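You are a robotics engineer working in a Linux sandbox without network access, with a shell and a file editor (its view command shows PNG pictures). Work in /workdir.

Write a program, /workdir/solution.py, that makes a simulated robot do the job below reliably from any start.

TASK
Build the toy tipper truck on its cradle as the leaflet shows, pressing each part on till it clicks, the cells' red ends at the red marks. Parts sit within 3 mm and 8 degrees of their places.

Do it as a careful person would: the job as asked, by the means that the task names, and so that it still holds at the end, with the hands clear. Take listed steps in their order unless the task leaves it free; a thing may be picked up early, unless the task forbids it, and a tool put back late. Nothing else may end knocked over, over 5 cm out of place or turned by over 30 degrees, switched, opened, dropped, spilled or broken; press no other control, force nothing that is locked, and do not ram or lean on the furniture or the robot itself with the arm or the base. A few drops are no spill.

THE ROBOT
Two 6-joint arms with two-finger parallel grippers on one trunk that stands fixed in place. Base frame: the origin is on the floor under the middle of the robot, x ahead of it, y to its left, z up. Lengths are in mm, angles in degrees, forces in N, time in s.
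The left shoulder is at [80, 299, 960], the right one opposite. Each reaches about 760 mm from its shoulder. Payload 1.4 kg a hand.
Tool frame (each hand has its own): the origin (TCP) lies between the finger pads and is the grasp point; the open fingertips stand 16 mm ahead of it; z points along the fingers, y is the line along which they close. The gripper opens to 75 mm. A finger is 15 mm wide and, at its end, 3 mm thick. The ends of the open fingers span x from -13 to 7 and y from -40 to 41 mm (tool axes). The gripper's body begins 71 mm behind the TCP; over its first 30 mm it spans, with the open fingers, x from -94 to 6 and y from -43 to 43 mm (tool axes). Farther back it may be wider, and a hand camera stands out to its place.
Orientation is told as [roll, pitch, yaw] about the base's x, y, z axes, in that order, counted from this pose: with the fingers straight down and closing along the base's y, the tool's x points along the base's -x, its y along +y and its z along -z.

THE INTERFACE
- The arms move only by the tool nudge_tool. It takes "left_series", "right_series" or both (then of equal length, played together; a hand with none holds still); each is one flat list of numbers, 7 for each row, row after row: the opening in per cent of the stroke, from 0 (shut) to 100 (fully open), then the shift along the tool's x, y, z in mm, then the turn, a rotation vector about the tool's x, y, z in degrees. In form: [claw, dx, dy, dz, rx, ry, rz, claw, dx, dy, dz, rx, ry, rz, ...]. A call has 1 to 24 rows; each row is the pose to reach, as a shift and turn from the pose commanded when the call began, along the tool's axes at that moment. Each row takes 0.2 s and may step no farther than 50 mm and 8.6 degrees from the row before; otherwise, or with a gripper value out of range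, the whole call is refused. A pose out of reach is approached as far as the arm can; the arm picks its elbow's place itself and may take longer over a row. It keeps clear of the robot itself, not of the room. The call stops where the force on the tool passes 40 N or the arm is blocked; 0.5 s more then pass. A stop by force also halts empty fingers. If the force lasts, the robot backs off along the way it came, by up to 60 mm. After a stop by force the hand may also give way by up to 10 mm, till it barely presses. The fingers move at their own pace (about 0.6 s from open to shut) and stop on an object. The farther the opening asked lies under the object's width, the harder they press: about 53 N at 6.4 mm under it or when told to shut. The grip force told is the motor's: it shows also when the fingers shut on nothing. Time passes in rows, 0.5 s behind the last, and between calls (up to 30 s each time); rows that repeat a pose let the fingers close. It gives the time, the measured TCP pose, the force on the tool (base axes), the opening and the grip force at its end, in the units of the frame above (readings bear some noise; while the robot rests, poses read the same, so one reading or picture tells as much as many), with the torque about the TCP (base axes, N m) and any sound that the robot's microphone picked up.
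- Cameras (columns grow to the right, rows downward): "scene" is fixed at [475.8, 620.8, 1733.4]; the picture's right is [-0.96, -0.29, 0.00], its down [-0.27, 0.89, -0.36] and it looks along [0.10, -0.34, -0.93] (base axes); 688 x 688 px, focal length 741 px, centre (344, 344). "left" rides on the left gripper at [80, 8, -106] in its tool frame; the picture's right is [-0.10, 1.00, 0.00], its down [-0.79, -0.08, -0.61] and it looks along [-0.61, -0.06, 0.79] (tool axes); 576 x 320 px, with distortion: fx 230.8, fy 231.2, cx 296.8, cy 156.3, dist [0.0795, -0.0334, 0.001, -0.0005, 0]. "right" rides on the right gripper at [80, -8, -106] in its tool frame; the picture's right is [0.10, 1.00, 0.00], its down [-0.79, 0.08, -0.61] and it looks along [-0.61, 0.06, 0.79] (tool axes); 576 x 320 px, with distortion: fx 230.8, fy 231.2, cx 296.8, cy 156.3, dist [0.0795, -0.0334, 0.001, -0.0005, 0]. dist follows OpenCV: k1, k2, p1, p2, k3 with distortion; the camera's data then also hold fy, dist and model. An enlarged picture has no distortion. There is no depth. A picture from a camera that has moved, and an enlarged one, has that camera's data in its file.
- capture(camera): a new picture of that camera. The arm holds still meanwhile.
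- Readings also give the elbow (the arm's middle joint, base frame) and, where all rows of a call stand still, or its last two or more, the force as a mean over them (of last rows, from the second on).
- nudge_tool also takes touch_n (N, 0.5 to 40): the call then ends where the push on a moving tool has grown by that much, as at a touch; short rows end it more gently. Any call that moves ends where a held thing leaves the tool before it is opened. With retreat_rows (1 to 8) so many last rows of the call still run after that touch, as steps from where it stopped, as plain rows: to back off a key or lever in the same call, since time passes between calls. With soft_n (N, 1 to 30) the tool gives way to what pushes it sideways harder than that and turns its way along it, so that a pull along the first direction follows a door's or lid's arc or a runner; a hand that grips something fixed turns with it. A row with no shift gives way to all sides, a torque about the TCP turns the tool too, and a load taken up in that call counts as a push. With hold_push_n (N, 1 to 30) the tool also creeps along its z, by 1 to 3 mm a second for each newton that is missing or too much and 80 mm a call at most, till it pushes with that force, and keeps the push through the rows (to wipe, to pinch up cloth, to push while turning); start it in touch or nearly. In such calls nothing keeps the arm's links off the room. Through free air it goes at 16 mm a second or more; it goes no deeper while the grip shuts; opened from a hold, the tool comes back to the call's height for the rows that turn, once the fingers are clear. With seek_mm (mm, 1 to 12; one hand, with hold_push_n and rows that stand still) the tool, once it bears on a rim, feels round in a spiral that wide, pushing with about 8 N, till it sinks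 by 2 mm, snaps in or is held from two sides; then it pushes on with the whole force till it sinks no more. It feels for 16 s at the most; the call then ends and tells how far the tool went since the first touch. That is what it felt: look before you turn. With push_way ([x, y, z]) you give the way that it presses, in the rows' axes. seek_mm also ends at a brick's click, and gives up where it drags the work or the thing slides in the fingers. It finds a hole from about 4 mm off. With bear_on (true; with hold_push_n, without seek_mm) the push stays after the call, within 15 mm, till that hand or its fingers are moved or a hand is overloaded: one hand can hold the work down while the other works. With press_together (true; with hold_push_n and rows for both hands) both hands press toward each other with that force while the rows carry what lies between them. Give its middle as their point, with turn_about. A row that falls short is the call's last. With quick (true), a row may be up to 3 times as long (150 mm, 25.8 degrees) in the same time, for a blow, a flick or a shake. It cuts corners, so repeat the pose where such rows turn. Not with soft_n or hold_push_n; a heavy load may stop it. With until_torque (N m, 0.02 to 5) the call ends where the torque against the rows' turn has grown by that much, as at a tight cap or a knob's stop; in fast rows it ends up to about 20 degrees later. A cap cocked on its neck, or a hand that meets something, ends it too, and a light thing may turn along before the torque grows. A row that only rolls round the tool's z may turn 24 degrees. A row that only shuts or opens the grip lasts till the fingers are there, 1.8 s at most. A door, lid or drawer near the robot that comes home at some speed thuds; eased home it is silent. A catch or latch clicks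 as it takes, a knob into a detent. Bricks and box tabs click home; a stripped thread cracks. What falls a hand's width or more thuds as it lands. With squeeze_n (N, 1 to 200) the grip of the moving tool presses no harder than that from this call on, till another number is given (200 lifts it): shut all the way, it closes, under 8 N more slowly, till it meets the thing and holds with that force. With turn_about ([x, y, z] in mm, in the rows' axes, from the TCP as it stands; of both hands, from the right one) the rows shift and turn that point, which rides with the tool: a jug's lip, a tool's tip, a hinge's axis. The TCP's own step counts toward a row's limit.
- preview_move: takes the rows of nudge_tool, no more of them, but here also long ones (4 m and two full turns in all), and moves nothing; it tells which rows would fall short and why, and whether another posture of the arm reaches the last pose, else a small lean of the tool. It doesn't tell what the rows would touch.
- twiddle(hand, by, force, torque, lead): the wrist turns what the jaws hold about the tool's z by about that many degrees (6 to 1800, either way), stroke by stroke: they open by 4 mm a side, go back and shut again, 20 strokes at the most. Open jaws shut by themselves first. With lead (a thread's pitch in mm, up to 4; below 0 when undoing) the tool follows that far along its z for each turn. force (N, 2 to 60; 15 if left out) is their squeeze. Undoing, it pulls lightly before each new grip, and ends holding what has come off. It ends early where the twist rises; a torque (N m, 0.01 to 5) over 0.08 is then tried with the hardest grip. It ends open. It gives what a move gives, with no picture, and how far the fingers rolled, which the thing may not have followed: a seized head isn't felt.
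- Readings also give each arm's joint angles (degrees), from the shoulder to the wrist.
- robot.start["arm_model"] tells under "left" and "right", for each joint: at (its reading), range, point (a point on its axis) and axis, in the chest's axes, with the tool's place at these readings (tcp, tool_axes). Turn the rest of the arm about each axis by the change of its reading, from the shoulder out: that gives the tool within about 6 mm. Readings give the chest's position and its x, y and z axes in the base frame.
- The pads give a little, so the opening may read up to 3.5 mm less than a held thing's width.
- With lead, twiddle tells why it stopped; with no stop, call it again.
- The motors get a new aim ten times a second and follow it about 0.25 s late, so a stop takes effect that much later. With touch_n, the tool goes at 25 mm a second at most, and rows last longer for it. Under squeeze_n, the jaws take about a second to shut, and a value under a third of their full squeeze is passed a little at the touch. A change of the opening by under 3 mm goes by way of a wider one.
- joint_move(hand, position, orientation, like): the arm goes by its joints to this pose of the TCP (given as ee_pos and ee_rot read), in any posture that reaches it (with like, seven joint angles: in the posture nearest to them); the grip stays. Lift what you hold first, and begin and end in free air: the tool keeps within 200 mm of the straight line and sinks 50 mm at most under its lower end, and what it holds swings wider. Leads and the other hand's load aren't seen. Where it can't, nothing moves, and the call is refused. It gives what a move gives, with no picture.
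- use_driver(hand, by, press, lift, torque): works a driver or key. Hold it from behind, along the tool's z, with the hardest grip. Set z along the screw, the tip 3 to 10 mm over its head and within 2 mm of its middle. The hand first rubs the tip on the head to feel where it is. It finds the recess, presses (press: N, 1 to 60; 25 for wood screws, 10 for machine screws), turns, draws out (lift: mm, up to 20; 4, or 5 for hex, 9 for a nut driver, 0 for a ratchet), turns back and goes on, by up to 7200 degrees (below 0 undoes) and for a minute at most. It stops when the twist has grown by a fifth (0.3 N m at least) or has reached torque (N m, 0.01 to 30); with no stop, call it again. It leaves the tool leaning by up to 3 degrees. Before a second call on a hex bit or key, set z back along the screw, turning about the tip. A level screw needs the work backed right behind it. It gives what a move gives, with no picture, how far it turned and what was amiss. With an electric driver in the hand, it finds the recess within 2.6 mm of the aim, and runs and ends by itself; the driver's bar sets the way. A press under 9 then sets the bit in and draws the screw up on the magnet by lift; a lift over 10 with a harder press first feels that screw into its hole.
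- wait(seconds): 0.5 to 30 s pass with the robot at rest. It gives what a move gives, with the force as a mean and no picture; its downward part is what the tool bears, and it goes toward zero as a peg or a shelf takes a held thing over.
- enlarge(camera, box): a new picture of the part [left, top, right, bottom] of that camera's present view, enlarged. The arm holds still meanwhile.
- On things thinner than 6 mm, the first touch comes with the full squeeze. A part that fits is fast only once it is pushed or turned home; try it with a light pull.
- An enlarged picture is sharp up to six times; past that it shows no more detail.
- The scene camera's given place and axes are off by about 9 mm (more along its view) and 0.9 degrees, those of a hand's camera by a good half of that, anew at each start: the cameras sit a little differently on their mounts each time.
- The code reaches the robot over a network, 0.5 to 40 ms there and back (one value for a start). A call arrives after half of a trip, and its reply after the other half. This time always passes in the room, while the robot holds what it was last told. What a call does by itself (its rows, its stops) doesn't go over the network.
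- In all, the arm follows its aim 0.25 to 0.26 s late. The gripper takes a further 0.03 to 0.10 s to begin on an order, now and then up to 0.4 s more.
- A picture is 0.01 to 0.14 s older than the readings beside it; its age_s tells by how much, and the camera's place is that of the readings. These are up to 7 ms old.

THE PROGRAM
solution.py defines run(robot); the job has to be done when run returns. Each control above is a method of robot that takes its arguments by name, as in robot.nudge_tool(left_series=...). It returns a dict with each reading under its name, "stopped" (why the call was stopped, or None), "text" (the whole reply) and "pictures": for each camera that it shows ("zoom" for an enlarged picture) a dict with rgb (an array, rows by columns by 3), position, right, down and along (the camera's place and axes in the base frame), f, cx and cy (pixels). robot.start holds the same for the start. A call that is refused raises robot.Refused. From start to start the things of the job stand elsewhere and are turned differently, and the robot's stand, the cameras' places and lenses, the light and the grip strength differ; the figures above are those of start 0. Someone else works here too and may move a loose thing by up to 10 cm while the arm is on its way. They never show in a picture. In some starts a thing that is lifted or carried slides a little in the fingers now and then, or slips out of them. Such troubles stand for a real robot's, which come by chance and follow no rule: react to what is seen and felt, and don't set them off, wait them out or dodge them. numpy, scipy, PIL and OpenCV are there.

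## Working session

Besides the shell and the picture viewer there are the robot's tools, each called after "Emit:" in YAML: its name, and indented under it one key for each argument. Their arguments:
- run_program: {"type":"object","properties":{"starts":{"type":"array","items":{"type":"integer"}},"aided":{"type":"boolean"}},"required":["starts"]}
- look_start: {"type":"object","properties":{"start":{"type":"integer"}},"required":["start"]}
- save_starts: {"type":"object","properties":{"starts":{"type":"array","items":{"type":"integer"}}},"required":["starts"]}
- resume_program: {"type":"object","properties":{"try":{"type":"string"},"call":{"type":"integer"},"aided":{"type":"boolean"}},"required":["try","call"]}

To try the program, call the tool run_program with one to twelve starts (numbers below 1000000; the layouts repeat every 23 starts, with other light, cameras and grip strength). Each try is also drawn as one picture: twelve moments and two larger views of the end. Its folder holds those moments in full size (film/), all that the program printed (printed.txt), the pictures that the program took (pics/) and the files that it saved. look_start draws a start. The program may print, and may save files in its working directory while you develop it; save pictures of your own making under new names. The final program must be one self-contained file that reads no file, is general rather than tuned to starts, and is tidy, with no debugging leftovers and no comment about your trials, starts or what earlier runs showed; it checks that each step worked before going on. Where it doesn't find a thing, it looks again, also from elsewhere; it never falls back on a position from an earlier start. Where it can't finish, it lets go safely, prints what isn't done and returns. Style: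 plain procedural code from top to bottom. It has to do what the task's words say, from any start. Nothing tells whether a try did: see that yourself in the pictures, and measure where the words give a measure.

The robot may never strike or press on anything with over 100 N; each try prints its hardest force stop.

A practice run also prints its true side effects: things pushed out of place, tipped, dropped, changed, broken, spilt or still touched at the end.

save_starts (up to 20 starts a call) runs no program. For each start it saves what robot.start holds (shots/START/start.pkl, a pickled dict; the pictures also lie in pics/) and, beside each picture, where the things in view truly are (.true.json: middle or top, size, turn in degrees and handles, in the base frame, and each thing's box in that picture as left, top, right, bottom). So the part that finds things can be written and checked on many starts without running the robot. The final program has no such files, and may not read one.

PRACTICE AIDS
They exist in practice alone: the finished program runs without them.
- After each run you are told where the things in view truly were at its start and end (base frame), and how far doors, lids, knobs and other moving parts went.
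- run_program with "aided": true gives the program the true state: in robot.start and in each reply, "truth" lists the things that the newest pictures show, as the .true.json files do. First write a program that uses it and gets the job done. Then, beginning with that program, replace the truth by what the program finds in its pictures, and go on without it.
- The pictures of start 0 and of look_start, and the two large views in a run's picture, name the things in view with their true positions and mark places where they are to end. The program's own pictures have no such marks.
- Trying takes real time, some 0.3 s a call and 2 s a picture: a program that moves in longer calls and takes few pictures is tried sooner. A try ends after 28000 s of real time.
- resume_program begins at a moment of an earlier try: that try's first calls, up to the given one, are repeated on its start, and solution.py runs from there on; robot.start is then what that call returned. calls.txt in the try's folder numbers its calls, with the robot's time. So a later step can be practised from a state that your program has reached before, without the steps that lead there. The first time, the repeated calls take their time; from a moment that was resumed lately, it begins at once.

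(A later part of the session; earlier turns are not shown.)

```bash
cd /workdir; F='press\[\|press_home\|go_in\|let_go\|lower_to\|pose_askew.*no\|changes\|look_over\|spot_fallen\|== CK\|make_sure\|^ spot \|left the fingers'; for s in 204 205 206; do echo "#### $s"; grep -v '^  o' runs/047_start$s/log.txt | sed -n '/CK ready /,$p' | grep -v "$F" | sed 's/ q \[.*//; s/in hand.*//; s/calls aside.*//' | uniq | cut -c1-170 | head -95; done
```

```text
#### 204
 choose_grip[49] chassis at [ 26.4 -81.2  17. ] h -1 up [0. 0. 1.]: N [50. -0.  8.] az 180 tilt 34 lie None 
 grasp[59] True width 53.1 
FORCED DROP chassis way at [ 15.6 -40.2  91.4]
  SEEK[80] chassis lost False at [  13.8 -113.3   17. ] up [0. 0. 1.] h -3 112s TRUE [((11.0, -119.0, 15.0), 1, 174)]
 choose_grip[81] chassis at [  13.8 -113.3   17. ] h -3 up [0. 0. 1.]: N [50. -0.  8.] az 180 tilt 34 lie None 
 grasp[92] True width 53.6 
chassis: the chassis doesn't show in the fingers
 set_down[125] (0, 0) tool N [ 75.3 -93.2  46. ] az 168 tilt 34 43s
  TRUE chassis [ 25.9 -83.7  -2.  -11. ] 174 []
FAILED chassis ValueError('need at least one array to concatenate')
 Traceback (most recent call last):
  File "solution.py", line 2476, in build_truck
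    persist(job, set_right)
    ~~~~~~~^^^^^^^^^^^^^^^^
  File "solution.py", line 2033, in persist
    return step(job, *arguments)
  File "solution.py", line 2138, in set_right
    pose = pose_askew(job)
  File "solution.py", line 2319, in g
    n=DEV.calls;t=time.time();r=f(job,*a,**k);s=after(job,r,DEV.calls-n,*a)
                                ~^^^^^^^^^^^^
  File "solution.py", line 2097, in pose_askew
    sights = [(joined(parts), block(job, look(job, corners(truck(job), 15), "scene"), parts))]
               ~~~~~~^^^^^^^
  File "solution.py", line 888, in joined
    return shape([apply(thing.pose, solid) for thing in things for solid in KINDS[thing.name].form.solids])
  File "solution.py", line 112, in shape
    return SimpleNamespace(solids=solids, corners=np.vstack(solids), ends=np.array(ends),
                                                  ~~~~~~~~~^^^^^^^^
ValueError: need at least one array to concatenate

Not fitted: chassis, axle, gearbox, cell, cell, cover, wheel, wheel, wheel, wheel, cab, bed, beacon
#### 205
 choose_grip[53] chassis at [  7.  -91.1  17. ] h -8 up [0. 0. 1.]: N [50. -0.  8.] az 180 tilt 30 lie None 
 grasp[63] True width 53.1 
FORCED DROP chassis near at [ 13.8 -23.3  83.9]
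  SEEK[87] chassis lost False at [  8.7 -85.1  17. ] up [0. 0. 1.] h 0 79s TRUE [((-49.0, -73.0, 17.0), 0, 0)]
 choose_grip[88] chassis at [  8.7 -85.1  17. ] h 0 up [0. 0. 1.]: N [50. -0.  8.] az 180 tilt 30 lie None 
chassis: the fingers didn't close on the chassis
 choose_grip[108] chassis at [  8.7 -85.1  17. ] h 0 up [0. 0. 1.]: N [50. -0.  8.] az 180 tilt 30 lie None 
chassis: the chassis isn't where it was
  SEEK[126] chassis lost False at [-51.2 -69.2  17. ] up [0. 0. 1.] h 2 105s TRUE [((-52.0, -70.0, 17.0), 2, 0)]
 choose_grip[127] chassis at [-51.2 -69.2  17. ] h 2 up [0. 0. 1.]: N [ 7.3 -0.   9.3] az 180 tilt 18 lie (0, 0) 
 grasp[136] True width 52.9 
 set_down[149] (0, 0) tool N [ 13.4 -94.9  49.7] az 168 tilt 18 26s
 choose_grip[149] chassis at [ 10.  -92.3  17. ] h -12 up [0. 0. 1.]: N [50. -0.  8.] az 180 tilt 30 lie None 
 grasp[158] True width 52.8 
 offer[169] 9 
 how_far_out[173] 0.8 
 review[179] lost False off [ 0.4 -0.4  0.2 -0.4 -0.3 -0. ] 
  TRUE chassis [-0.4 -1.6 40.   0. ] 0 [('chassis', '[0. 0. 0. 0.]', 0)]
 choose_grip[185] axle at [  65.9 -188.5    7. ] h 113 up [0. 0. 1.]: N [-6.   0.   8.5] az -0 tilt 28 lie None 
 grasp[194] True width 28.8 
FORCED DROP axle above at [62.2 -1.5 74.5]
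  SEEK[217] axle lost False at [60.4 -0.7 51.2] up [ 0. -0.  1.] h -1 61s TRUE [((60.0, -1.0, 51.0), -180, 0)]
  [225] heard: snap
 poke[227] clicked True 12s
  TRUE chassis [-1.1 -0.8 40.   0. ] 0 [('axle', '[ 60.3   0.7   3.  180. ]', 0)]
 choose_grip[233] cab at [-207.5  -75.5   27.9] h -10 up [0. 0. 1.]: N [16. -0. 30.] az 180 tilt 50 lie None 
 grasp[245] True width 51.1 
FORCED DROP cab way at [-64.4 -19.2  97.2]
  SEEK[268] cab lost False at [ 45.8 -98.9  22.7] up [-1.   0.  -0.2] h 43 86s TRUE [((44.0, -99.0, 22.0), 43, 108)]
 choose_grip[269] cab at [ 45.8 -98.9  22.7] h 43 up [-1.   0.  -0.2]: W N [  40.5 -103.9   21.9] az 43 tilt 48 lie (0, 0) 
 grasp[282] True width 51.0 
cab: the hand can't reach there
  TRUE chassis [-1.1 -0.8 40.  -1. ] 0 [('cab', '[ 115.3 -154.   743.1  107. ]', 93)]
FAILED cab Trouble("the cab can't be fitted")
  [332] heard: thud
 choose_grip[337] bed at [-227.5   34.8   20.9] h -3 up [0. 0. 1.]: N [57.8 -6.  33. ] az 102 tilt 60 lie (0, 0) 
 grasp[348] True width 1.8 
 set_down[362] (0, 0) tool N [  63.9 -109.9   75.4] az 78 tilt 53 31s
 choose_grip[362] bed at [ 10.  -92.3  20.9] h -12 up [0. 0. 1.]: N [ 0. -0. 14.] az 180 tilt 46 lie None 
 grasp[373] True width 57.2 
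FORCED DROP bed way at [-14.3 -39.2 108.2]
  SEEK[396] bed lost False at [-34.6 -92.5  29. ] up [0. 1. 0.] h -17 109s TRUE [((-36.0, -93.0, 29.0), -18, 90)]
 choose_grip[397] bed at [-34.6 -92.5  29. ] h -17 up [0. 1. 0.]: W N [  20.3 -116.5   29.2] az -107 tilt -39 lie (90, 0) 
bed: the bed was moved
 choose_grip[414] bed at [-38.7 -76.3  29. ] h -18 up [0. 1. 0.]: W N [  15.6 -101.7   29.6] az -108 tilt -35 lie (90, 0) 
bed: the bed was moved
 choose_grip[429] bed at [-42.9 -61.8  29. ] h -12 up [0. 1. 0.]: W N [ 12.  -89.2  21.4] az 78 tilt 53 lie (90, 0) 
bed: the fingers didn't close on the bed
 choose_grip[467] bed at [-46.5 -61.5  29. ] h -12 up [ 0.  1. -0.]: W N [  8.9 -88.1  21.7] az 78 tilt 54 lie (90, 0) 
bed: the fingers didn't close on the bed
 choose_grip[504] bed at [-46.1 -61.4  29. ] h -11 up [0. 1. 0.]: W N [  9.4 -87.6  21.9] az 79 tilt 53 lie (90, 0) 
bed: the fingers didn't close on the bed
 choose_grip[541] bed at [-61.4 -54.9  29. ] h -11 up [ 0.  1. -0.]: W N [ -5.7 -80.9  21.5] az 79 tilt 52 lie (90, 0) 
  TRUE chassis [-1.1 -0.8 40.  -1. ] 0 []
FAILED bed TimeoutError('cap')
  TRUE chassis [-1.1 -0.8 40.  -1. ] 0 []
FAILED beacon AttributeError("'NoneType' object has no attribute 'pose'")
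 Traceback (most recent call last):
  File "solution.py", line 2474, in build_truck
    note_table(job,t);mount(job,t)
                      ~~~~~^^^^^^^
  File "solution.py", line 2344, in mount
    try: _mount(job,t)
         ~~~~~~^^^^^^^
  File "solution.py", line 2067, in mount
    elif seat_under(thing, seats) and thing.name == "chassis":
         ~~~~~~~~~~^^^^^^^^^^^^^^
  File "solution.py", line 1679, in seat_under
    off = gap(seat_pose(seat), thing.pose)
              ~~~~~~~~~^^^^^^
  File "solution.py", line 1226, in seat_pose
    return seat.on.pose @ shift(*seat.place) @ offset @ seat.turned
           ^^^^^^^^^^^^
AttributeError: 'NoneType' object has no attribute 'pose'

 choose_grip[571] cover at [-149.6 -177.5    9.8] h 161 up [0. 0. 1.]: N [-6.  0.  9.] az -0 tilt 38 lie None 
 grasp[580] True width 53.1 
FORCED DROP cover way at [-78.2 -80.9  84.1]
  SEEK[601] cover lost False at [ -54.2 -131.3    9.8] up [0. 0. 1.] h -105 56s TRUE [((-58.0, -127.0, 10.0), 75, 180)]
 choose_grip[602] cover at [ -54.2 -131.3    9.8] h -105 up [0. 0. 1.]: N [ 6. -0.  9.] az 180 tilt 38 lie None 
 grasp[613] True width 52.7 
 offer[625] 10 
 how_far_out[629] 15.3 
 offer[641] 9 
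 how_far_out[645] 16.2 
 offer[653] 5 
 how_far_out[657] 15.6 
 offer[663] 3 
 how_far_out[667] 16.5 
 offer[674] 4 
 how_far_out[678] 16.2 
 offer[687] 6 
 how_far_out[691] 15.3 
 offer[706] 12 
 how_far_out[710] 22.5 
#### 206
 choose_grip[49] chassis at [ 24.  -86.4  17. ] h -8 up [0. 0. 1.]: N [50. -0.  8.] az 180 tilt 38 lie None 
 grasp[59] True width 52.9 
FORCED DROP chassis above at [ 4.8 -2.5 78.2]
  SEEK[80] chassis lost False at [ 6.9 -0.4 60.1] up [ 0. -0.  1.] h -1 122s TRUE [((6.0, -1.0, 60.0), -1, 2)]
 choose_grip[81] chassis at [ 6.9 -0.4 60.1] h -1 up [ 0. -0.  1.]: N [50. -0.  8.] az 180 tilt 38 lie None 
 grasp[89] True width 53.3 
 offer[98] 7 
 how_far_out[102] 0.5 
 review[108] lost False off [ 0.8 -0.4  0.2 -0.5  0.  -0.2] 
  TRUE chassis [-1.1 -0.8 40.   0. ] 0 [('chassis', '[0. 0. 0. 0.]', 0)]
 choose_grip[114] axle at [  20.  -177.2    7. ] h 70 up [0. 0. 1.]: N [-6.   0.   8.5] az -0 tilt 28 lie None 
 grasp[124] True width 28.8 
FORCED DROP axle near at [ 76.  -25.7  87.3]
  SEEK[149] axle lost False at [ 77.6 -24.6  63.7] up [0. 0. 1.] h 0 58s TRUE [((77.0, -26.0, 65.0), -180, 0)]
 choose_grip[150] axle at [ 77.6 -24.6  63.7] h 0 up [0. 0. 1.]: N [ 6.  -0.   8.5] az 180 tilt 28 lie None 
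 grasp[158] True width 28.8 
 offer[168] 8 
 how_far_out[172] 2.0 
 review[178] lost False off [-0.   0.1  1.2 -0.4  0.  -0.1] 
  [185] heard: snap
 poke[187] clicked True 17s
  TRUE chassis [-1.1 -0.9 40.   1. ] 0 [('axle', '[  60.3   -0.3    3.  -180. ]', 0)]
 choose_grip[193] gearbox at [ -80.6 -179.9   11.6] h 82 up [0. 0. 1.]: N [-6.   0.  12.5] az -0 tilt 20 lie (0, 0) 
 grasp[203] True width 25.0 
 set_down[216] (0, 0) tool N [  31.2 -162.4   53.2] az -120 tilt 20 31s
 choose_grip[216] gearbox at [  21.8 -178.5   11.6] h -120 up [0. 0. 1.]: N [ 3.  -0.  12.5] az 180 tilt 48 lie None 
 grasp[228] True width 24.9 
FORCED DROP gearbox above at [-48.3  -3.1  77.2]
  SEEK[251] gearbox lost False at [-51.2  -0.1  55.6] up [-0. -0.  1.] h 0 83s TRUE [((-52.0, -1.0, 56.0), 0, 0)]
  [258] heard: snap
 poke[260] clicked True 11s
  TRUE chassis [-1.8 -0.1 40.   0. ] 0 [('gearbox', '[-61.4  -0.7   3.4   0. ]', 0)]
 choose_grip[266] cell at [ 172.9 -161.7   12.5] h 0 up [0. 0. 1.]: N [ 5.  -0.  -3.5] az 180 tilt 32 lie None 
 grasp[276] True width 12.8 
FORCED DROP cell above at [ 10.  -12.8  83. ]
  SEEK[298] cell lost False at [ 11.9 -12.9  64.1] up [-0.1  0.   1. ] h 11 71s TRUE [((9.0, -11.0, 62.0), 11, 8)]
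 choose_grip[299] cell at [ 11.9 -12.9  64.1] h 11 up [-0.1  0.   1. ]: N [ 5.  -0.  -3.5] az 180 tilt 44 lie None 
 grasp[308] True width 12.8 
 offer[318] 8 
  [324] heard: snap
  TRUE chassis [-0.4 -0.1 40.   0. ] 0 [('cell', '[ 10.8 -10.6  17.    0. ]', 9)]
 choose_grip[333] cell at [ 172.7 -123.2   12.5] h 0 up [0. 0. 1.]: N [ 5.  -0.  -3.5] az 180 tilt 20 lie (0, 0) 
 grasp[343] True width 12.8 
 set_down[356] (0, 0) tool N [ 169.3 -124.3   51.3] az -0 tilt 21 30s
 choose_grip[356] cell at [ 173.  -124.2   12.5] h 180 up [-0.  0.  1.]: N [-5.   0.  -3.5] az -0 tilt 40 lie None 
 grasp[371] True width 12.9 
FORCED DROP cell way at [100.3 -37.6  96.7]
  [376] heard: thud
  SEEK[392] cell lost False at [110.6 -33.   14.8] up [-0.7  0.1  0.7] h 70 67s TRUE [((107.0, -38.0, 25.0), -9, 90)]
 choose_grip[393] cell at [110.6 -33.   14.8] h 70 up [-0.7  0.1  0.7]: N [-4.7  0.  -4.6] az -0 tilt 36 lie (0, 0) 
cell: the hand can't reach there
 choose_grip[400] cell at [113.1 -23.4  14.8] h 68 up [-0.8  0.   0.6]: N [-3.3  0.  -5.7] az -0 tilt 51 lie (0, 0) 
cell: the hand can't reach there
cell: the hand can't get at the cell
  TRUE chassis [-0.4 -0.1 40.   0. ] 0 [('cell', '[ 10.8 -10.6  17.    0. ]', 9)]
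FAILED cell TimeoutError('stuck')
 choose_grip[426] cover at [-169.5 -161.2    9.8] h 12 up [0. 0. 1.]: N [ 6. -0.  9.] az 180 tilt 46 lie None 
 grasp[436] True width 53.1 
FORCED DROP cover near at [ 29.4 -19.   93. ]
  SEEK[461] cover lost False at [ 27.1 -44.2  66.4] up [ 0.1 -0.2  1. ] h -178 83s TRUE [((22.0, -28.0, 52.0), 1, 50)]
 choose_grip[462] cover at [ 27.1 -44.2  66.4] h -178 up [ 0.1 -0.2  1. ]: N [-6.  0.  9.] az -0 tilt 46 lie None 
cover: the fingers didn't close on the cover
 choose_grip[475] cover at [ 27.1 -44.2  66.4] h -178 up [ 0.1 -0.2  1. ]: N [-6.  0.  9.] az -0 tilt 46 lie None 
cover: the cover isn't where it was
  SEEK[496] cover lost False at [ 29.5 -82.8   9.8] up [0. 0. 1.] h 12 81s TRUE [((27.0, -80.0, 10.0), 11, 180)]
 choose_grip[497] cover at [ 29.5 -82.8   9.8] h 12 up [0. 0. 1.]: N [ 6. -0.  9.] az 180 tilt 14 lie (0, 0) 
 grasp[530] True width 53.1 
 lift[532] drawn out 
 set_down[544] (0, 0) tool N [  31.6 -187.2   45.5] az 132 tilt 18 27s
 choose_grip[544] cover at [  21.8 -178.5    9.8] h -48 up [0. 0. 1.]: N [ 6. -0.  9.] az 180 tilt 46 lie None 
cover: the cover isn't where it was
  SEEK[565] cover lost False at [  24.2 -180.9    9.8] up [0. 0. 1.] h -49 86s TRUE [((22.0, -175.0, 10.0), -48, 180)]
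 choose_grip[566] cover at [  24.2 -180.9    9.8] h -49 up [0. 0. 1.]: N [ 6. -0.  9.] az 180 tilt 46 lie None 
 grasp[585] True width 52.7 
 offer[596] 9 
 how_far_out[600] 17.8 
 offer[612] 9 
 how_far_out[616] 18.7 
 offer[625] 6 
 how_far_out[629] 19.2 
 offer[637] 5 
 how_far_out[641] 19.3 
  TRUE chassis [-1.1 -0.9 40.   1. ] 0 [('cover', '[13.7  1.9 23.1 -0. ]', 177)]
FAILED cover TimeoutError('cap')
 choose_grip[652] cab at [-164.   -67.3   27.9] h 4 up [0. 0. 1.]: N [16. -0. 30.] az 180 tilt 52 lie None 
 grasp[662] True width 51.1 
FORCED DROP cab above at [ 67.7  -1.9 106.6]
  SEEK[685] cab lost False at [66.2 -0.  87.5] up [-0.  0.  1.] h 0 86s TRUE [((64.0, 1.0, 87.0), 1, 0)]
  [693] heard: snap
 poke[695] clicked True 13s
  TRUE chassis [-1.1 -0.9 40.   1. ] 0 [('cab', '[65.6  0.3 18.1 -0. ]', 0)]
Not fitted: cell, cover, wheel, wheel, wheel, wheel, bed, beacon
```

```bash
cd /workdir; wc -l src/*.py; cat src/4_arm.py
```

```text
    73 src/0_head.py
    99 src/1_shapes.py
   212 src/2_parts.py
   278 src/3_see.py
   219 src/4_arm.py
   158 src/5_look.py
   288 src/6_plan.py
   297 src/7_survey.py
   544 src/8_job.py
    74 src/9_run.py
  2242 total
# ---------------------------------------------------------------- the arm

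JOINTS = [0, 1, 3, 4, 5, 6]
STIFFNESS = np.array([80, 80, 80, 10, 10, 10])  # N m for each radian
SLIDING = np.array([0.2, 0.95, 0.7, 0.55, 0.33, 0.3])  # how far friction holds a moving joint behind its command
STICKING = np.array([0.3, 1.2, 1.25, 0.9, 0.5, 0.45])  # and a resting one
STROKE = 75
BENT = 32  # with the elbow straighter than this, the arm moves coarsely and its readings mislead
DOWN = np.array([0.0, 0, -1])


class Trouble(Exception):
    """A step went otherwise than it should."""


def make_arm(start, side):
    model = start["arm_model"][side]
    chest = np.subtract(start[side + "_ee_pos"], model["tcp"])
    points, axes = np.array(model["point"])[JOINTS] + chest, np.array(model["axis"])[JOINTS]
    axes /= length(axes)[:, None]
    twists = np.zeros((6, 4, 4))
    twists[:, :3, :3], twists[:, :3, 3] = np.cross(np.eye(3), axes[:, None]), np.cross(points, axes)
    return SimpleNamespace(points=points, axes=axes, twists=twists, at=np.array(model["at"])[JOINTS],
                           limits=np.array(model["range"])[JOINTS].T,
                           tool=from_axes(model["tcp"] + chest, *model["tool_axes"]))


def use_arm(job, side):
    """Work with this arm from now on. How its camera sits on the hand is taken from the start's readings."""
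    job.side, job.arm = side, make_arm(job.robot.start, side)
    take_readings(job, job.robot.start)
    job.eye = inv(forward(job.arm, job.joints)[0]) @ make_view(job.robot.start["pictures"][side]).pose
    job.command = job.joints


def shoulder(job):
    return apply(job.base, job.arm.points[0])


def bearing(job, place):
    """The direction from the shoulder to a place."""
    x, y, _ = place - shoulder(job)
    return np.degrees(np.arctan2(y, x))


def forward(arm, joints):
    """Tool poses in the base frame for joint angles, and how the tool shifts and turns with each joint."""
    angles = np.radians(joints - arm.at)[..., None, None]
    links = np.eye(4) + np.sin(angles) * arm.twists + (1 - np.cos(angles)) * (arm.twists @ arm.twists)
    for k in range(1, 6):
        links[..., k, :, :] = links[..., k - 1, :, :] @ links[..., k, :, :]
    poses = links[..., 5, :, :] @ arm.tool
    axes, points = ((links[..., :3, :3] @ v[..., None])[..., 0] for v in (arm.axes, arm.points))
    levers = poses[..., None, :3, 3] - points - links[..., :3, 3]
    return poses, np.swapaxes(np.concatenate([np.radians(np.cross(axes, levers)), axes], -1), -1, -2)


def solve(arm, goals, joints):
    """Joint angles for tool poses in the base frame, and how far they keep from the joints' ends."""
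    weights = np.array([1, 1, 1, 3, 3, 3])
    joints = np.broadcast_to(joints, goals.shape[:-2] + (6,))
    for _ in range(22):
        poses, rates = forward(arm, joints)
        miss, rates = gap(goals, poses) * weights, rates * weights[:, None]
        if length(miss).max() < 0.01:
            break
        across = np.swapaxes(rates, -1, -2)
        step = np.linalg.solve(across @ rates + 0.02 * np.eye(6), across @ miss[..., None])[..., 0]
        joints = joints + step * np.minimum(1, 30 / abs(step).max(-1, keepdims=True).clip(1e-9))
        joints[..., 2], joints[..., 5] = joints[..., 2].clip(18), wrap(joints[..., 5])
    room = np.minimum(joints - arm.limits[0] - [0, 0, 20, 0, 8, 0], arm.limits[1] - [0, 0, 0, 0, 8, 0] - joints)
    return joints, np.where(length(miss) < 0.1, room.min(-1), -99)


def tool_pose(job, joints=None, errors=None):
    """Where the tool truly is. errors: of the six joint readings, of the base's pose and of the tool's."""
    errors = job.errors if errors is None else errors
    read = forward(job.arm, (job.joints if joints is None else joints) + errors[:6])[0]
    return from_six(errors[6:12]) @ job.base @ read @ from_six(errors[12:])


def reach(job, goals, near=None):
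    """The joint readings at which the tool truly has these poses, and the room left in the joints."""
    goals = inv(from_six(job.errors[6:12]) @ job.base) @ goals @ inv(from_six(job.errors[12:]))
    if near is None:
        near = np.tile([0.0, 40, 70, 40, 90, 0], goals.shape[:-2] + (1,))
        outward = goals[..., :3, 3] - 150 * goals[..., :3, 2] - job.arm.points[0]
        near[..., 0] = job.arm.axes[0, 2] * np.degrees(np.arctan2(outward[..., 1], outward[..., 0]))
    joints, room = solve(job.arm, goals, near)
    return joints - job.errors[:6], room


def straightest(job):
    """The least reading of the elbow at which the arm still moves finely."""
    return BENT - min(job.errors[2], 0)


def joints_for(job, goal, near=None):
    joints, room = reach(job, goal, near)
    if room < -3.5:
        raise Trouble("the hand can't reach there")
    return joints


def take_readings(job, reply):
    told = {key[len(job.side) + 1:]: value for key, value in reply.items() if key.startswith(job.side + "_")}
    read = shift(*told["ee_pos"]) @ turn(*told["ee_rot"]) @ turn(y=180)
    joints = np.array(told["joint angles"])[JOINTS]
    job.joints = solve(job.arm, read, joints)[0] if abs(joints[2] - 14) > 8 else joints
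    job.width, job.reply = told["width"], reply


def send(job, commands, touching=False, **options):
    """Play joint commands as rows, with more rows put in where the steps are long."""
    rows = []
    for last, command in zip([job.command] + list(commands), commands):
        step = to_six(inv(forward(job.arm, last)[0]) @ forward(job.arm, command)[0])
        count = int(max(length(step[:3]) / 35, length(step[3:]) / 6.5, abs(command - last).max() / 6)) + 1
        rows += list(np.linspace(last, command, count + 1)[1:].clip(job.arm.limits[0] + 1, job.arm.limits[1] - 1))
    for first in range(0, len(rows), 20):
        part = np.array(rows[first:first + 20])
        steps = to_six(inv(forward(job.arm, job.command)[0]) @ forward(job.arm, part)[0])
        series = np.c_[np.full(len(part), np.clip(100 * job.opening / STROKE, 0, 100)), steps]
        take_readings(job, job.robot.nudge_tool(**{job.side + "_series": series.ravel().tolist()}, **options))
        job.command = part[-1]
        check_reply(job, touching)


def listen(job, reply):
    """Keep track of whether the part in work has clicked home, and of whether it or an earlier one came off."""
    for sound in re.findall(r"\b(snap|pop)\b", reply["text"]):
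        job.popped = job.popped or (sound == "pop" and not job.clicked)
        job.clicked = sound == "snap"


def check_reply(job, touching=False):
    """A lost part is trouble, and so is a stop, unless the hand was meant to touch something."""
    listen(job, job.reply)
    if job.reply["stopped"]:
        job.command = job.joints
    if job.held and ("left the tool" in str(job.reply["stopped"]) or job.width < job.held_width / 3):
        thing, job.held = job.held, None
        thing.pose, thing.lost = tool_pose(job) @ job.in_hand, True
        raise Trouble(f"the {thing.name} left the fingers")
    if job.reply["stopped"] and not touching:
        raise Trouble(job.reply["stopped"])


def jump(job, joints):
    """Go to joint angles through free air. Afterwards the commanded pose is known exactly."""
    pose = forward(job.arm, joints)[0] @ turn(y=180)
    angles = Rotation.from_matrix(pose[:3, :3]).as_euler("xyz", degrees=True)
    try:
        take_readings(job, job.robot.joint_move(hand=job.side, position=pose[:3, 3].tolist(),
                                                orientation=angles.tolist(), like=np.insert(joints, 2, 0).tolist()))
    except job.robot.Refused:
        return send(job, [joints])
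    job.command = joints
    check_reply(job)


def leads(job, path):
    """How far the commands must run ahead of a path for the joints to follow it in spite of friction."""
    lead, result = (job.command - job.joints).clip(-STICKING, STICKING), []
    turned = job.joints
    for joints in path:
        moving = abs(joints - turned) > 0.04
        lead = np.where(moving, np.sign(joints - turned) * SLIDING, lead)
        turned = np.where(moving, joints, turned)
        result.append(lead)
    return np.array(result)


def follow(job, path, **options):
    send(job, path + leads(job, path), **options)


def line(job, start, goal, near, step):
    """Joint angles along the straight way from one tool pose to another, as far as it lies within easy reach."""
    way = to_six(inv(start) @ goal)
    count = int(max(length(way[:3]), 4 * length(way[3:])) / step) + 1
    joints, room = reach(job, np.array([start @ from_six(way * (k + 1) / count) for k in range(count)]), near)
    if room[-1] < -3.5:
        raise Trouble("the hand can't reach there")
    return joints[(room >= -3.5) & (joints[:, 2] >= min(joints[-1, 2] - 2, straightest(job)))]


def glide(job, goal):
    follow(job, line(job, tool_pose(job), goal, job.joints, 10))


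def settle(job, goal, way, across, along, lead=None):
    """Come to a pose along a way, anew and with a corrected lead till it is met that well across and along it.
    Joints that would stick take a run-up first. Gives the lead of the commands over the joints."""
    path = line(job, shift(*-way * (26 if way[2] == -1 else 12)) @ goal, goal, job.joints, 7)
    motion = path[-1] - path[0]
    sense = np.where(abs(motion) > 0.1, np.sign(motion), 1)
    run_up = path[0] - sense * (2.4 * STICKING - abs(motion)).clip(0)
    lead = 0.8 * SLIDING * sense if lead is None else lead
    for gain, leeway in ((0.6, 1), (0.4, 1.2), (0.3, 1.4), (0.3, 1.8), (0.3, 2.2), (0, 1)):
        send(job, np.vstack([path[0], run_up, run_up, path[0], path]) + lead)
        miss = gap(goal, tool_pose(job))[:3]
        if length(np.cross(miss, way)) < across * leeway and abs(miss @ way) < along * leeway:
            break
        lead = lead + gain * (path[-1] - job.joints).clip(-STICKING, STICKING)
    return lead


def jaws(job, opening, **options):
    job.opening = opening
    send(job, [job.command], **options)


def push_lead(job, joints, force):
    """How far the commands must run ahead of the soft joints for the tool to push with a force."""
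    rates = np.degrees(forward(job.arm, joints)[1][:3]) / 1000
    return np.degrees(rates.T @ job.base[:3, :3].T @ force / STIFFNESS)
```

```bash
cd /workdir; cat src/8_job.py | head -420
```

```text
# ---------------------------------------------------------------- handling the parts

TRIES = 48
SEATED = 40  # the height of the chassis in the cradle
BAD_MARK = -2.5
FORCES = (3, 6, 10, 14)
STRAIGHT_IN = [(np.eye(4), (0, 0, 0))]
ASIDE = np.array([(0, 0), (1.3, 0), (-1.3, 0), (2.6, 0), (0, 1.2), (0, -1.2), (-2.6, 0)])


def seat(on, place, depth, angle=0, spin=0, way=DOWN, tight=0, slope=0, most=10, entry=STRAIGHT_IN, demerit=0):
    """depth: how far the part goes in along its way; tight: how much of that it goes only when pressed;
    slope: how steeply the lane falls that leads there; most: the greatest force;
    entry: the offsets from the seat that the part passes, and the forces there."""
    return SimpleNamespace(on=on, place=place, depth=depth, turned=turn(y=spin, z=angle), way=np.array(way, float),
                           tight=tight, lane=way + slope * DOWN, most=most, entry=entry,
                           demerit=demerit + abs(spin) / 12 * (abs(spin) > 10))


def seats_for(job, thing):
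    """The free seats for a part, as the leaflet shows them. A wheel keeps to the side that it stood ready for,
    and the seats of a side are filled in such an order that no wheel hides the hardest one."""
    name, on = thing.name, {part.name: part for part in truck(job)}
    chassis = on.get("chassis")
    low_end_first = [(shift(-3, 0, 4) @ turn(y=8), (0, 0, -1)), (shift(1, 0, 3) @ turn(y=8), (2, 0, -2)),
                     (shift(1, 0, 3) @ turn(y=8), (5, 0, -2)), (np.eye(4), (4, 0, -3))]
    a_little_high = [(shift(z=0.4), (0, 0, 0))]  # the truck gives way upward, but not downward
    a_little_ahead = [(shift(0.7), (0, 0, 0))]
    leaning_in = [(shift(z=3.5) @ turn(x=8), (0, 0, 0))]  # within easier reach; the part drops level once let go
    seats = dict(
        chassis=[seat(on["cradle"], (0, 0, SEATED), 7, most=6)],
        axle=[seat(chassis, (60, 0, 3), 10, angle, most=6, entry=a_little_ahead) for angle in (0, 180)],
        gearbox=[seat(chassis, (-62, 0, 3), 10), seat(chassis, (-62, 0, 3), 10, most=3, entry=leaning_in, demerit=2.3)],
        cell=[seat(chassis, (10.5, y, 16), 7, angle, most=14, entry=low_end_first)
              for y, angle in ((-10.6, 0), (10.6, 180))],
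        cover=[seat(chassis, (10.5, 0, 7), 10, angle, entry=a_little_ahead) for angle in (0, 180)],
        wheel=[seat(chassis, (x, -37, 10), 10, 0, spin, (0, 1, 0), tight=8, most=14, entry=a_little_high)
               for x in (60, -62) for spin in (0, 14, 24)]
        + [seat(chassis, (x, 37, 10), 10, 180, spin, (0, -1, 0), tight=8, slope=slope, entry=a_little_high)
           for x, slope in ((-62, 0.3), (60, 0)) for spin in (0, -2, -4)],
        cab=[seat(chassis, (66, 0, 18), 7)],
        bed=[seat(chassis, (-30, 0, 28), 7)],
        beacon=[seat(on.get("cab"), (-5, 0, 50), 6, bearing(job, np.zeros(3)), most=6)])[name]
    seats = [s for s in seats if all(length((seat_pose(s) - t.pose)[:3, 3]) > 5 for t in truck(job) if t.name == name)]
    if name != "wheel":
        return seats
    seats = [s for s in seats if s.place == next(other.place for other in seats if other.way @ s.way > 0)]
    ready = thing.home if thing.taken else thing.pose
    return [s for s in seats if ready is not None and s.way @ ready[:3, 1] > 0] or seats


def seat_under(thing, seats):
    """The seat that a part lies in, but for the last push."""
    for seat in seats:
        off = gap(seat_pose(seat), thing.pose)
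        if thing.name in AXES:
            axis = AXES[thing.name]
            off[3:] = np.degrees(seat_pose(seat)[:3, axis] - thing.pose[:3, axis])
        along, angle = (2, 2.5) if thing.name == "chassis" else (max(seat.tight, 4.5), 9)
        if length(np.cross(off[:3], seat.way)) < 2.5 and abs(off[:3] @ seat.way) < along and length(off[3:]) < angle:
            return seat
    return None


def find(job, thing):
    """The pose at which the hand's camera sees a loose thing. In the robot's plans the thing keeps its height,
    which is known better than the hand's. For what the truck hides, the scene camera's word is taken."""
    view = look(job, corners([thing], 14))
    lean = min(0.8 + 0.5 * np.degrees(length(turn(*lie_of(thing))[2, :3] - thing.pose[2, :3])), 4)
    yaw = 4 * (not on_end(thing.name, thing.pose))
    doubtful = lie_of(thing) == UPRIGHT and thing.name not in AXES and (thing.sought or not thing.taken)
    result, *turned = (locate(job, view, thing, (6, 6, 2.5, lean, lean, yaw), shift(*middle_of(thing)), pose)
                       for pose in (ways_round(thing.name, thing.pose) if doubtful else [thing.pose]))
    result = max([result] + [other for other in turned if other.share > result.share + 0.1], key=lambda r: r.share)
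    if result.share * min(result.count / 50, 1) < (0.25 if thing.name in ("chassis", "gearbox") else 0.33):
        if (thing.sought or result.count < 15) and locate_hand(job, look(job, corners(truck(job)))):
            return thing.pose
        thing.lost = True
        raise Trouble(f"the {thing.name} isn't where it was")
    seen = right_way_round(view, result.pose) if thing.name == "wheel" else result.pose
    thing.pose = shift(z=middle_of(thing)[2] - apply(seen, KINDS[thing.name].middle)[2]) @ seen
    return seen


def opening_for(job, thing, tool, width, spare):
    """An opening that is wider than a thing by so much, or by less where the fingers would lose their room."""
    def room(extra):
        return clearance(tool[None], hand_skin(job, width + extra), others(job, thing))[0]

    extra = 6
    while extra < spare and room(extra + 2) > np.clip(room(6) - 0.5, 1.5, 0.5 + extra / 4):
        extra += 2
    return min(width + extra, STROKE)


def grasp(job, thing, grip, width, squeeze):
    """Close the fingers on a thing. Gives False where it lies so far off that the grip has to be chosen anew."""
    planned = thing.pose @ grip
    height = corners([thing])[:, 2].max() - apply(planned, [6.5, 0, 16])[2]
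    jaws(job, opening_for(job, thing, planned, width, 24 if width < 6 else 16))
    travel(job, raised(job, joints_for(job, planned), height + 22))
    goal = find(job, thing) @ grip
    if abs(gap(goal, planned)).max() > 12:
        return False
    follow(job, line(job, shift(z=height + 14) @ goal, goal, job.joints, 6)[:1])
    allowed = 1.6 if thing.name == "beacon" else 2.6
    for _ in range(4):
        settle(job, goal, DOWN, 0.6 * allowed, 0.6 * allowed)
        planned, goal = goal, find(job, thing) @ grip
        if abs(gap(goal, planned)).max() > 12:
            raise Trouble(f"the {thing.name} was moved")
        if length(gap(goal, tool_pose(job))[:3]) < allowed:
            break
    jaws(job, 0, squeeze_n=squeeze)
    thing.sought = False
    if thing.name == "cover" and job.width > width + 2:  # it lies crosswise: it is nearly square
        thing.pose = ways_round(thing.name, thing.pose)[1]
    if not width - 4 < job.width < width + 2 or job.width < 0.6:
        raise Trouble(f"the fingers didn't close on the {thing.name}")
    if not thing.taken and length((thing.pose - thing.home)[:3, 3]) < 12:
        thing.home = thing.pose.copy()
    off = from_six(to_six(inv(tool_pose(job)) @ goal) * [1, 0, 1, 0, 1, 0])
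    job.in_hand = off @ inv(grip if thing.name in AXES else squared(grip))
    job.held, job.held_width, thing.taken, thing.guessed = thing, job.width, True, []
    return True


def look_at_held(job):
    job.held.pose = tool_pose(job) @ job.in_hand
    locate_held(job, look(job, corners([job.held], 8)))


def rise(job):
    follow(job, [raised(job, job.joints, height) for height in (10, 20, 30, 40)])


def ease_off(job, share=1):
    send(job, [job.command + share * (job.joints - job.command)])


def let_go(job, way=DOWN):
    """Open the fingers and lift the hand away. On a wheel the hand keeps some of its push till then, lest it
    pull the wheel off, and it first slides outward, since a finger that rubbed on the tyre would lift the truck."""
    thing, width = job.held, job.width
    ease_off(job, 1 if way[2] else 0.5)
    job.held = None
    jaws(job, opening_for(job, thing, thing.pose @ inv(job.in_hand), width, 14))
    if way[2] == 0:
        glide(job, shift(*-14 * (way + 0.3 * DOWN)) @ tool_pose(job))
        jaws(job, opening_for(job, thing, tool_pose(job), width, 24))
    rise(job)


def press(job, goal, lead, force):
    joints = joints_for(job, goal, job.joints)
    send(job, [joints + lead + push_lead(job, joints, np.array(force, float))], touching=True)


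def go_in(job, start, goal, lead):
    send(job, line(job, start, goal, job.joints, 4) + lead, touching=True)


def lower_to(job, place):
    """Set the held thing down at a place that lies under it."""
    goal = place @ inv(job.in_hand)
    lead = settle(job, shift(z=9) @ goal, DOWN, 1.2, 3.5)
    go_in(job, shift(z=9) @ goal, goal, lead)
    press(job, goal, lead, 2 * DOWN)
    job.held.pose = place.copy()
    let_go(job)


def set_down(job, seats, lie):
    """Put the held thing down in a lie, at a free place from which it can be taken on."""
    place = staging(job, job.held, seats, lie, *present_grip(job))[1][0]
    approach(job, place @ inv(job.in_hand), -27 * DOWN)
    with suppress(Trouble):
        look_at_held(job)
    lower_to(job, place)


def draw_near(job):
    """Slide the held thing over the table toward the arm."""
    toward = (shoulder(job) - job.held.pose[:3, 3]) * [1, 1, 0]
    step = shift(*50 * toward / length(toward))
    job.held.pose = step @ job.held.pose
    glide(job, shift(z=1.5) @ step @ tool_pose(job))
    let_go(job)


def lift(job):
    """Lift the held thing. One that lies on the table is first drawn out from under what overhangs it."""
    points = np.vstack([hand_skin(job, job.width), apply(job.in_hand, KINDS[job.held.name].skin)])
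    way = np.array([shift(z=height) for height in range(1, 48, 3)]) @ tool_pose(job)

    def room(step):
        return clearance(step @ way, points, others(job, job.held), 3, [LEAFLET]).min() - 0.03 * length(step[:3, 3])

    if corners([job.held])[:, 2].min() < 3 and room(shift()) < 2:
        steps = [shift(*far * turn(z=angle)[:3, 0]) for far in (5, 10, 16, 24) for angle in range(0, 360, 45)]
        glide(job, max([shift()] + steps, key=room) @ way[1])
    follow(job, [raised(job, job.joints, 25)])


def take(job, thing, seats):
    """Pick a loose thing up. Gives the lie to set it down in, where it can't go to a seat in this grip."""
    grip, width, lie = choose_grip(job, thing, seats)
    by_the_tips = lie and out_of_reach(job, thing)
    rods = [seat for seat in seats if seat.tight and length((seat_pose(seat) - thing.pose)[:3, 3]) < 12]
    if grasp(job, thing, grip, width, 6 if by_the_tips else 15 if lie and thing.name == "beacon" else 50):
        if by_the_tips:
            return draw_near(job)
        if rods:
            withdraw(job, rods[0])
        lift(job)
        with suppress(Trouble):
            look_at_held(job)
    return lie


def present_grip(job):
    return inv(job.in_hand)[None], np.array([job.held_width])


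def offer(job, seat, aside):
    """Bring the held part to just before its seat, by eye. Gives that tool pose and the lead that met it."""
    def before(distance):
        back = seat.way * seat.tight + seat.lane * (seat.depth - seat.tight + distance)
        return shift(*aside - back) @ seat_pose(seat, seat.entry[0][0]) @ inv(job.in_hand)

    if length(gap(before(5), tool_pose(job))[:3]) > 16:
        approach(job, before(5), -7 * seat.way - 9 * DOWN)
        locate_truck(job, look(job, corners(truck(job))))
    lead = None
    for allowed in (0, 1.1, 1.4, 1.8, 99):
        near = corners([job.held], 8)
        view = look(job, np.vstack([near, apply(seat_pose(seat) @ inv(job.held.pose), near)]))
        locate_held(job, view)
        locate_truck(job, view)
        if rate_seats(job, job.held, [seat], *present_grip(job))[0, 0] < BAD_MARK:
            raise Trouble(f"the {job.held.name} lies badly in the fingers")
        miss = gap(before(5), tool_pose(job))
        if length(np.cross(miss[:3], seat.lane)) < allowed and length(miss[3:]) < 2 * allowed:
            break
        lead = settle(job, before(5), seat.lane, 0.8, 3.5)
    return before(5), lead


def insert(job, seat, misses):
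    """Put the held part in its seat. After misses it aims a little aside, mostly along the line of sight,
    where the eye judges worst. Gives the tool pose at which the part is home, and the lead of the commands."""
    sight = (seat_pose(seat) @ inv(job.in_hand) @ job.eye - seat_pose(seat))[:3, 3]
    across = np.cross(sight, seat.way) / length(np.cross(sight, seat.way))
    aside = ASIDE[misses] @ np.array([np.cross(seat.way, across), across])
    start, lead = offer(job, seat, aside)
    goals = [shift(*aside) @ seat_pose(seat, offset) @ inv(job.in_hand) for offset, _ in seat.entry]
    if seat.tight:
        lead = settle(job, shift(*-seat.tight * seat.way) @ goals[0], seat.lane, 0.9, 3, lead)
    else:
        go_in(job, start, goals[0], lead)
    for goal, (_, force) in zip(goals, seat.entry):
        if any(force):
            press(job, goal, lead, force)
    return goals[-1], lead


def press_home(job, seat, goal, lead):
    """Press the held part on, harder and harder, till it clicks or proves to bear on something else.
    A wheel is pressed only as long as the hand keeps in line with the rod, lest it lift or drag the truck."""
    lower = 0
    for force in FORCES:
        miss = gap(goal, tool_pose(job))[:3]
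        left, astray = miss @ seat.way, length(np.cross(miss, seat.way))
        amiss = left > 2.5 or astray > 3.5 if seat.tight else left > seat.depth + 1
        if job.clicked or job.reply["stopped"] or force > seat.most or (force > 6 and amiss):
            break
        lower += 0.7 * min(miss[2], 0) * bool(seat.tight)
        press(job, shift(*[0, 0, lower] - seat.way * max(left - 1.5, 0)) @ goal, lead, force * (seat.way + 0.1 * DOWN))


def how_far_out(job, seat):
    """How far the held part, as the picture shows it, stands off its seat."""
    view, hand = look(job, corners([job.held], 25)), shift(*tool_pose(job)[:3, 3])
    locate_held(job, view)
    seen = fit([(joined(truck(job)), block(job, view, truck(job)))], np.eye(4), (4, 4, 4, 1.2, 1.2, 1.2), hand)
    return length((job.held.pose - seen.pose @ release_pose(seat))[:3, 3])


def withdraw(job, seat):
    """Draw the held part straight back till it is clear of a seat."""
    out = (seat_pose(seat) - tool_pose(job) @ job.in_hand)[:3, 3] @ seat.way
    glide(job, shift(*-seat.way * (seat.depth + 8 - out)) @ tool_pose(job))
    jump(job, job.joints)


def put_in(job, seat, misses):
    """Try once to seat the held part. It stays in the hand if it has missed, unless it clicks after all."""
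    thing = job.held
    press_home(job, seat, *insert(job, seat, misses))
    if not job.clicked and how_far_out(job, seat) > (6 if seat.tight else 3):
        pressed = tool_pose(job)
        ease_off(job)
        if not job.clicked:
            withdraw(job, seat)
        if not job.clicked:
            return
        glide(job, pressed)
    thing.pose = release_pose(seat)
    let_go(job, seat.way)
    if not job.clicked:
        review(job, thing)


def poke(job, thing):
    """Press on the top of a part that lies in its seat, with the shut fingertips."""
    top = dict(cab=(-15, 0, 50), bed=(0, 0, 9.4)).get(thing.name, (0, 0, KINDS[thing.name].high[2]))
    place = apply(thing.pose, top)
    tools = np.array([hand_pose(place, azimuth, tilt) for azimuth in range(90, 181, 30) for tilt in range(20, 60, 10)])
    marks = rate(job, None, shift(z=4) @ tools, np.zeros(len(tools)), 0, DOWN, max(FORCES))
    if marks.max() < BAD_MARK:
        raise Trouble(f"the fingers can't get at the {thing.name}")
    goal = tools[(marks - 3 * length(tools[:, :2, 2])).argmax()]
    jaws(job, 0)
    approach(job, goal, -24 * DOWN)
    lead = settle(job, shift(z=7) @ goal, DOWN, 1.5, 3.5)
    go_in(job, shift(z=7) @ goal, goal, lead)
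    for force in FORCES:
        if not (job.clicked or job.reply["stopped"]):
            press(job, goal, lead, force * DOWN)
    ease_off(job)
    rise(job)


def straddle(job, goal, opening):
    """Bring the open fingers down to a pose at the truck, by eye."""
    jaws(job, opening)
    approach(job, goal, -40 * DOWN)
    for height in (22, 0):
        locate_truck(job, look(job, corners(truck(job))))
        settle(job, shift(z=height) @ goal, DOWN, 1.2, 2)


def pull_on(job, wheel, seat):
    """Take a wheel that sits on its rod by its tyre again, and press it home."""
    poses, widths, _ = grips(wheel.name)
    homes = release_pose(seat) @ poses
    out = shift(*-seat.way * max((seat_pose(seat) - wheel.pose)[:3, 3] @ seat.way, 1))
    marks = np.minimum(rate(job, wheel, homes, widths, 0), rate(job, wheel, out @ homes, widths, 8))
    if marks.max() < BAD_MARK:
        raise Trouble("the fingers can't get at the wheel")
    home = homes[marks.argmax()]
    straddle(job, out @ home, widths[0] + 8)
    jaws(job, 0, squeeze_n=50)
    lead = SLIDING * np.sign(joints_for(job, home, job.joints) - joints_for(job, out @ home, job.joints))
    press_home(job, seat, home, lead)
    job.held, job.held_width, job.in_hand = wheel, job.width, inv(home) @ wheel.pose
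    let_go(job, seat.way)


def squeeze_on(job, wheel, seat):
    """Press a wheel that sits on its rod home between the fingers, against the block that carries the rod.
    One finger goes down outside the wheel, the other between that block and the wall on the other side."""
    carrier = min((part for part in truck(job) if part.name in ("axle", "gearbox")),
                  key=lambda part: length((part.pose - wheel.pose)[:3, 3]))
    inner, outer = 17.3, (carrier.pose - wheel.pose)[:3, 3] @ seat.way + 13
    opening = min(inner + outer, STROKE)
    poses, _, demerits = grips(carrier.name)
    tools = shift(*seat.way * (inner - opening / 2)) @ carrier.pose @ poses
    marks = rate(job, None, tools, np.full(len(tools), opening), 0)
    if marks.max() < BAD_MARK:
        return pull_on(job, wheel, seat)
    straddle(job, tools[(merit(marks) - demerits).argmax()], opening)
    jaws(job, 0, squeeze_n=25)
    jaws(job, opening)
    rise(job)


def press_on(job, thing, seat):
    """Press home a part that lies in its seat."""
    return squeeze_on(job, thing, seat) if thing.name == "wheel" else poke(job, thing)


def review(job, thing):
    """See how a part lies that was let go on the truck."""
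    jaws(job, STROKE)
    locate_truck(job, look(job, corners(truck(job) + [thing])))
    result = locate(job, look(job, corners([thing], 15)), thing, freedom(thing.name, 3, 3))
    thing.pose, thing.lost = result.pose, result.share < 0.25


def recover(job, seats):
    """After trouble: free the hand and lift it, and trust less in what is known of it."""
    job.doubt[:6, :6] += 0.2 ** 2 * np.eye(6)
    if job.clicked or not job.held:
        job.held, job.opening = None, min(job.width + 10, STROKE)
        send(job, [job.joints])
    for seat in seats:
        if job.held and length((seat_pose(seat) - tool_pose(job) @ job.in_hand)[:3, 3]) < seat.depth + 2:
            with suppress(Trouble):
                withdraw(job, seat)
    rise(job)
    jump(job, job.joints)


def persist(job, step, *arguments):
    """Do a step that needs only a free hand, anew after trouble."""
    for _ in range(3):
        try:
            return step(job, *arguments)
        except (Trouble, job.robot.Refused) as trouble:
            print(trouble)
            with suppress(Trouble):
                recover(job, [])
    return step(job, *arguments)


def mount(job, thing):
    """Fit one part to the truck: step by step as it lies, with as many tries as it takes, within reason.
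    It leaves off, with the hand free, where something seems amiss with the truck itself."""
    lie, misses, troubles, troubled, pokes = None, 0, 0, False, 0
```

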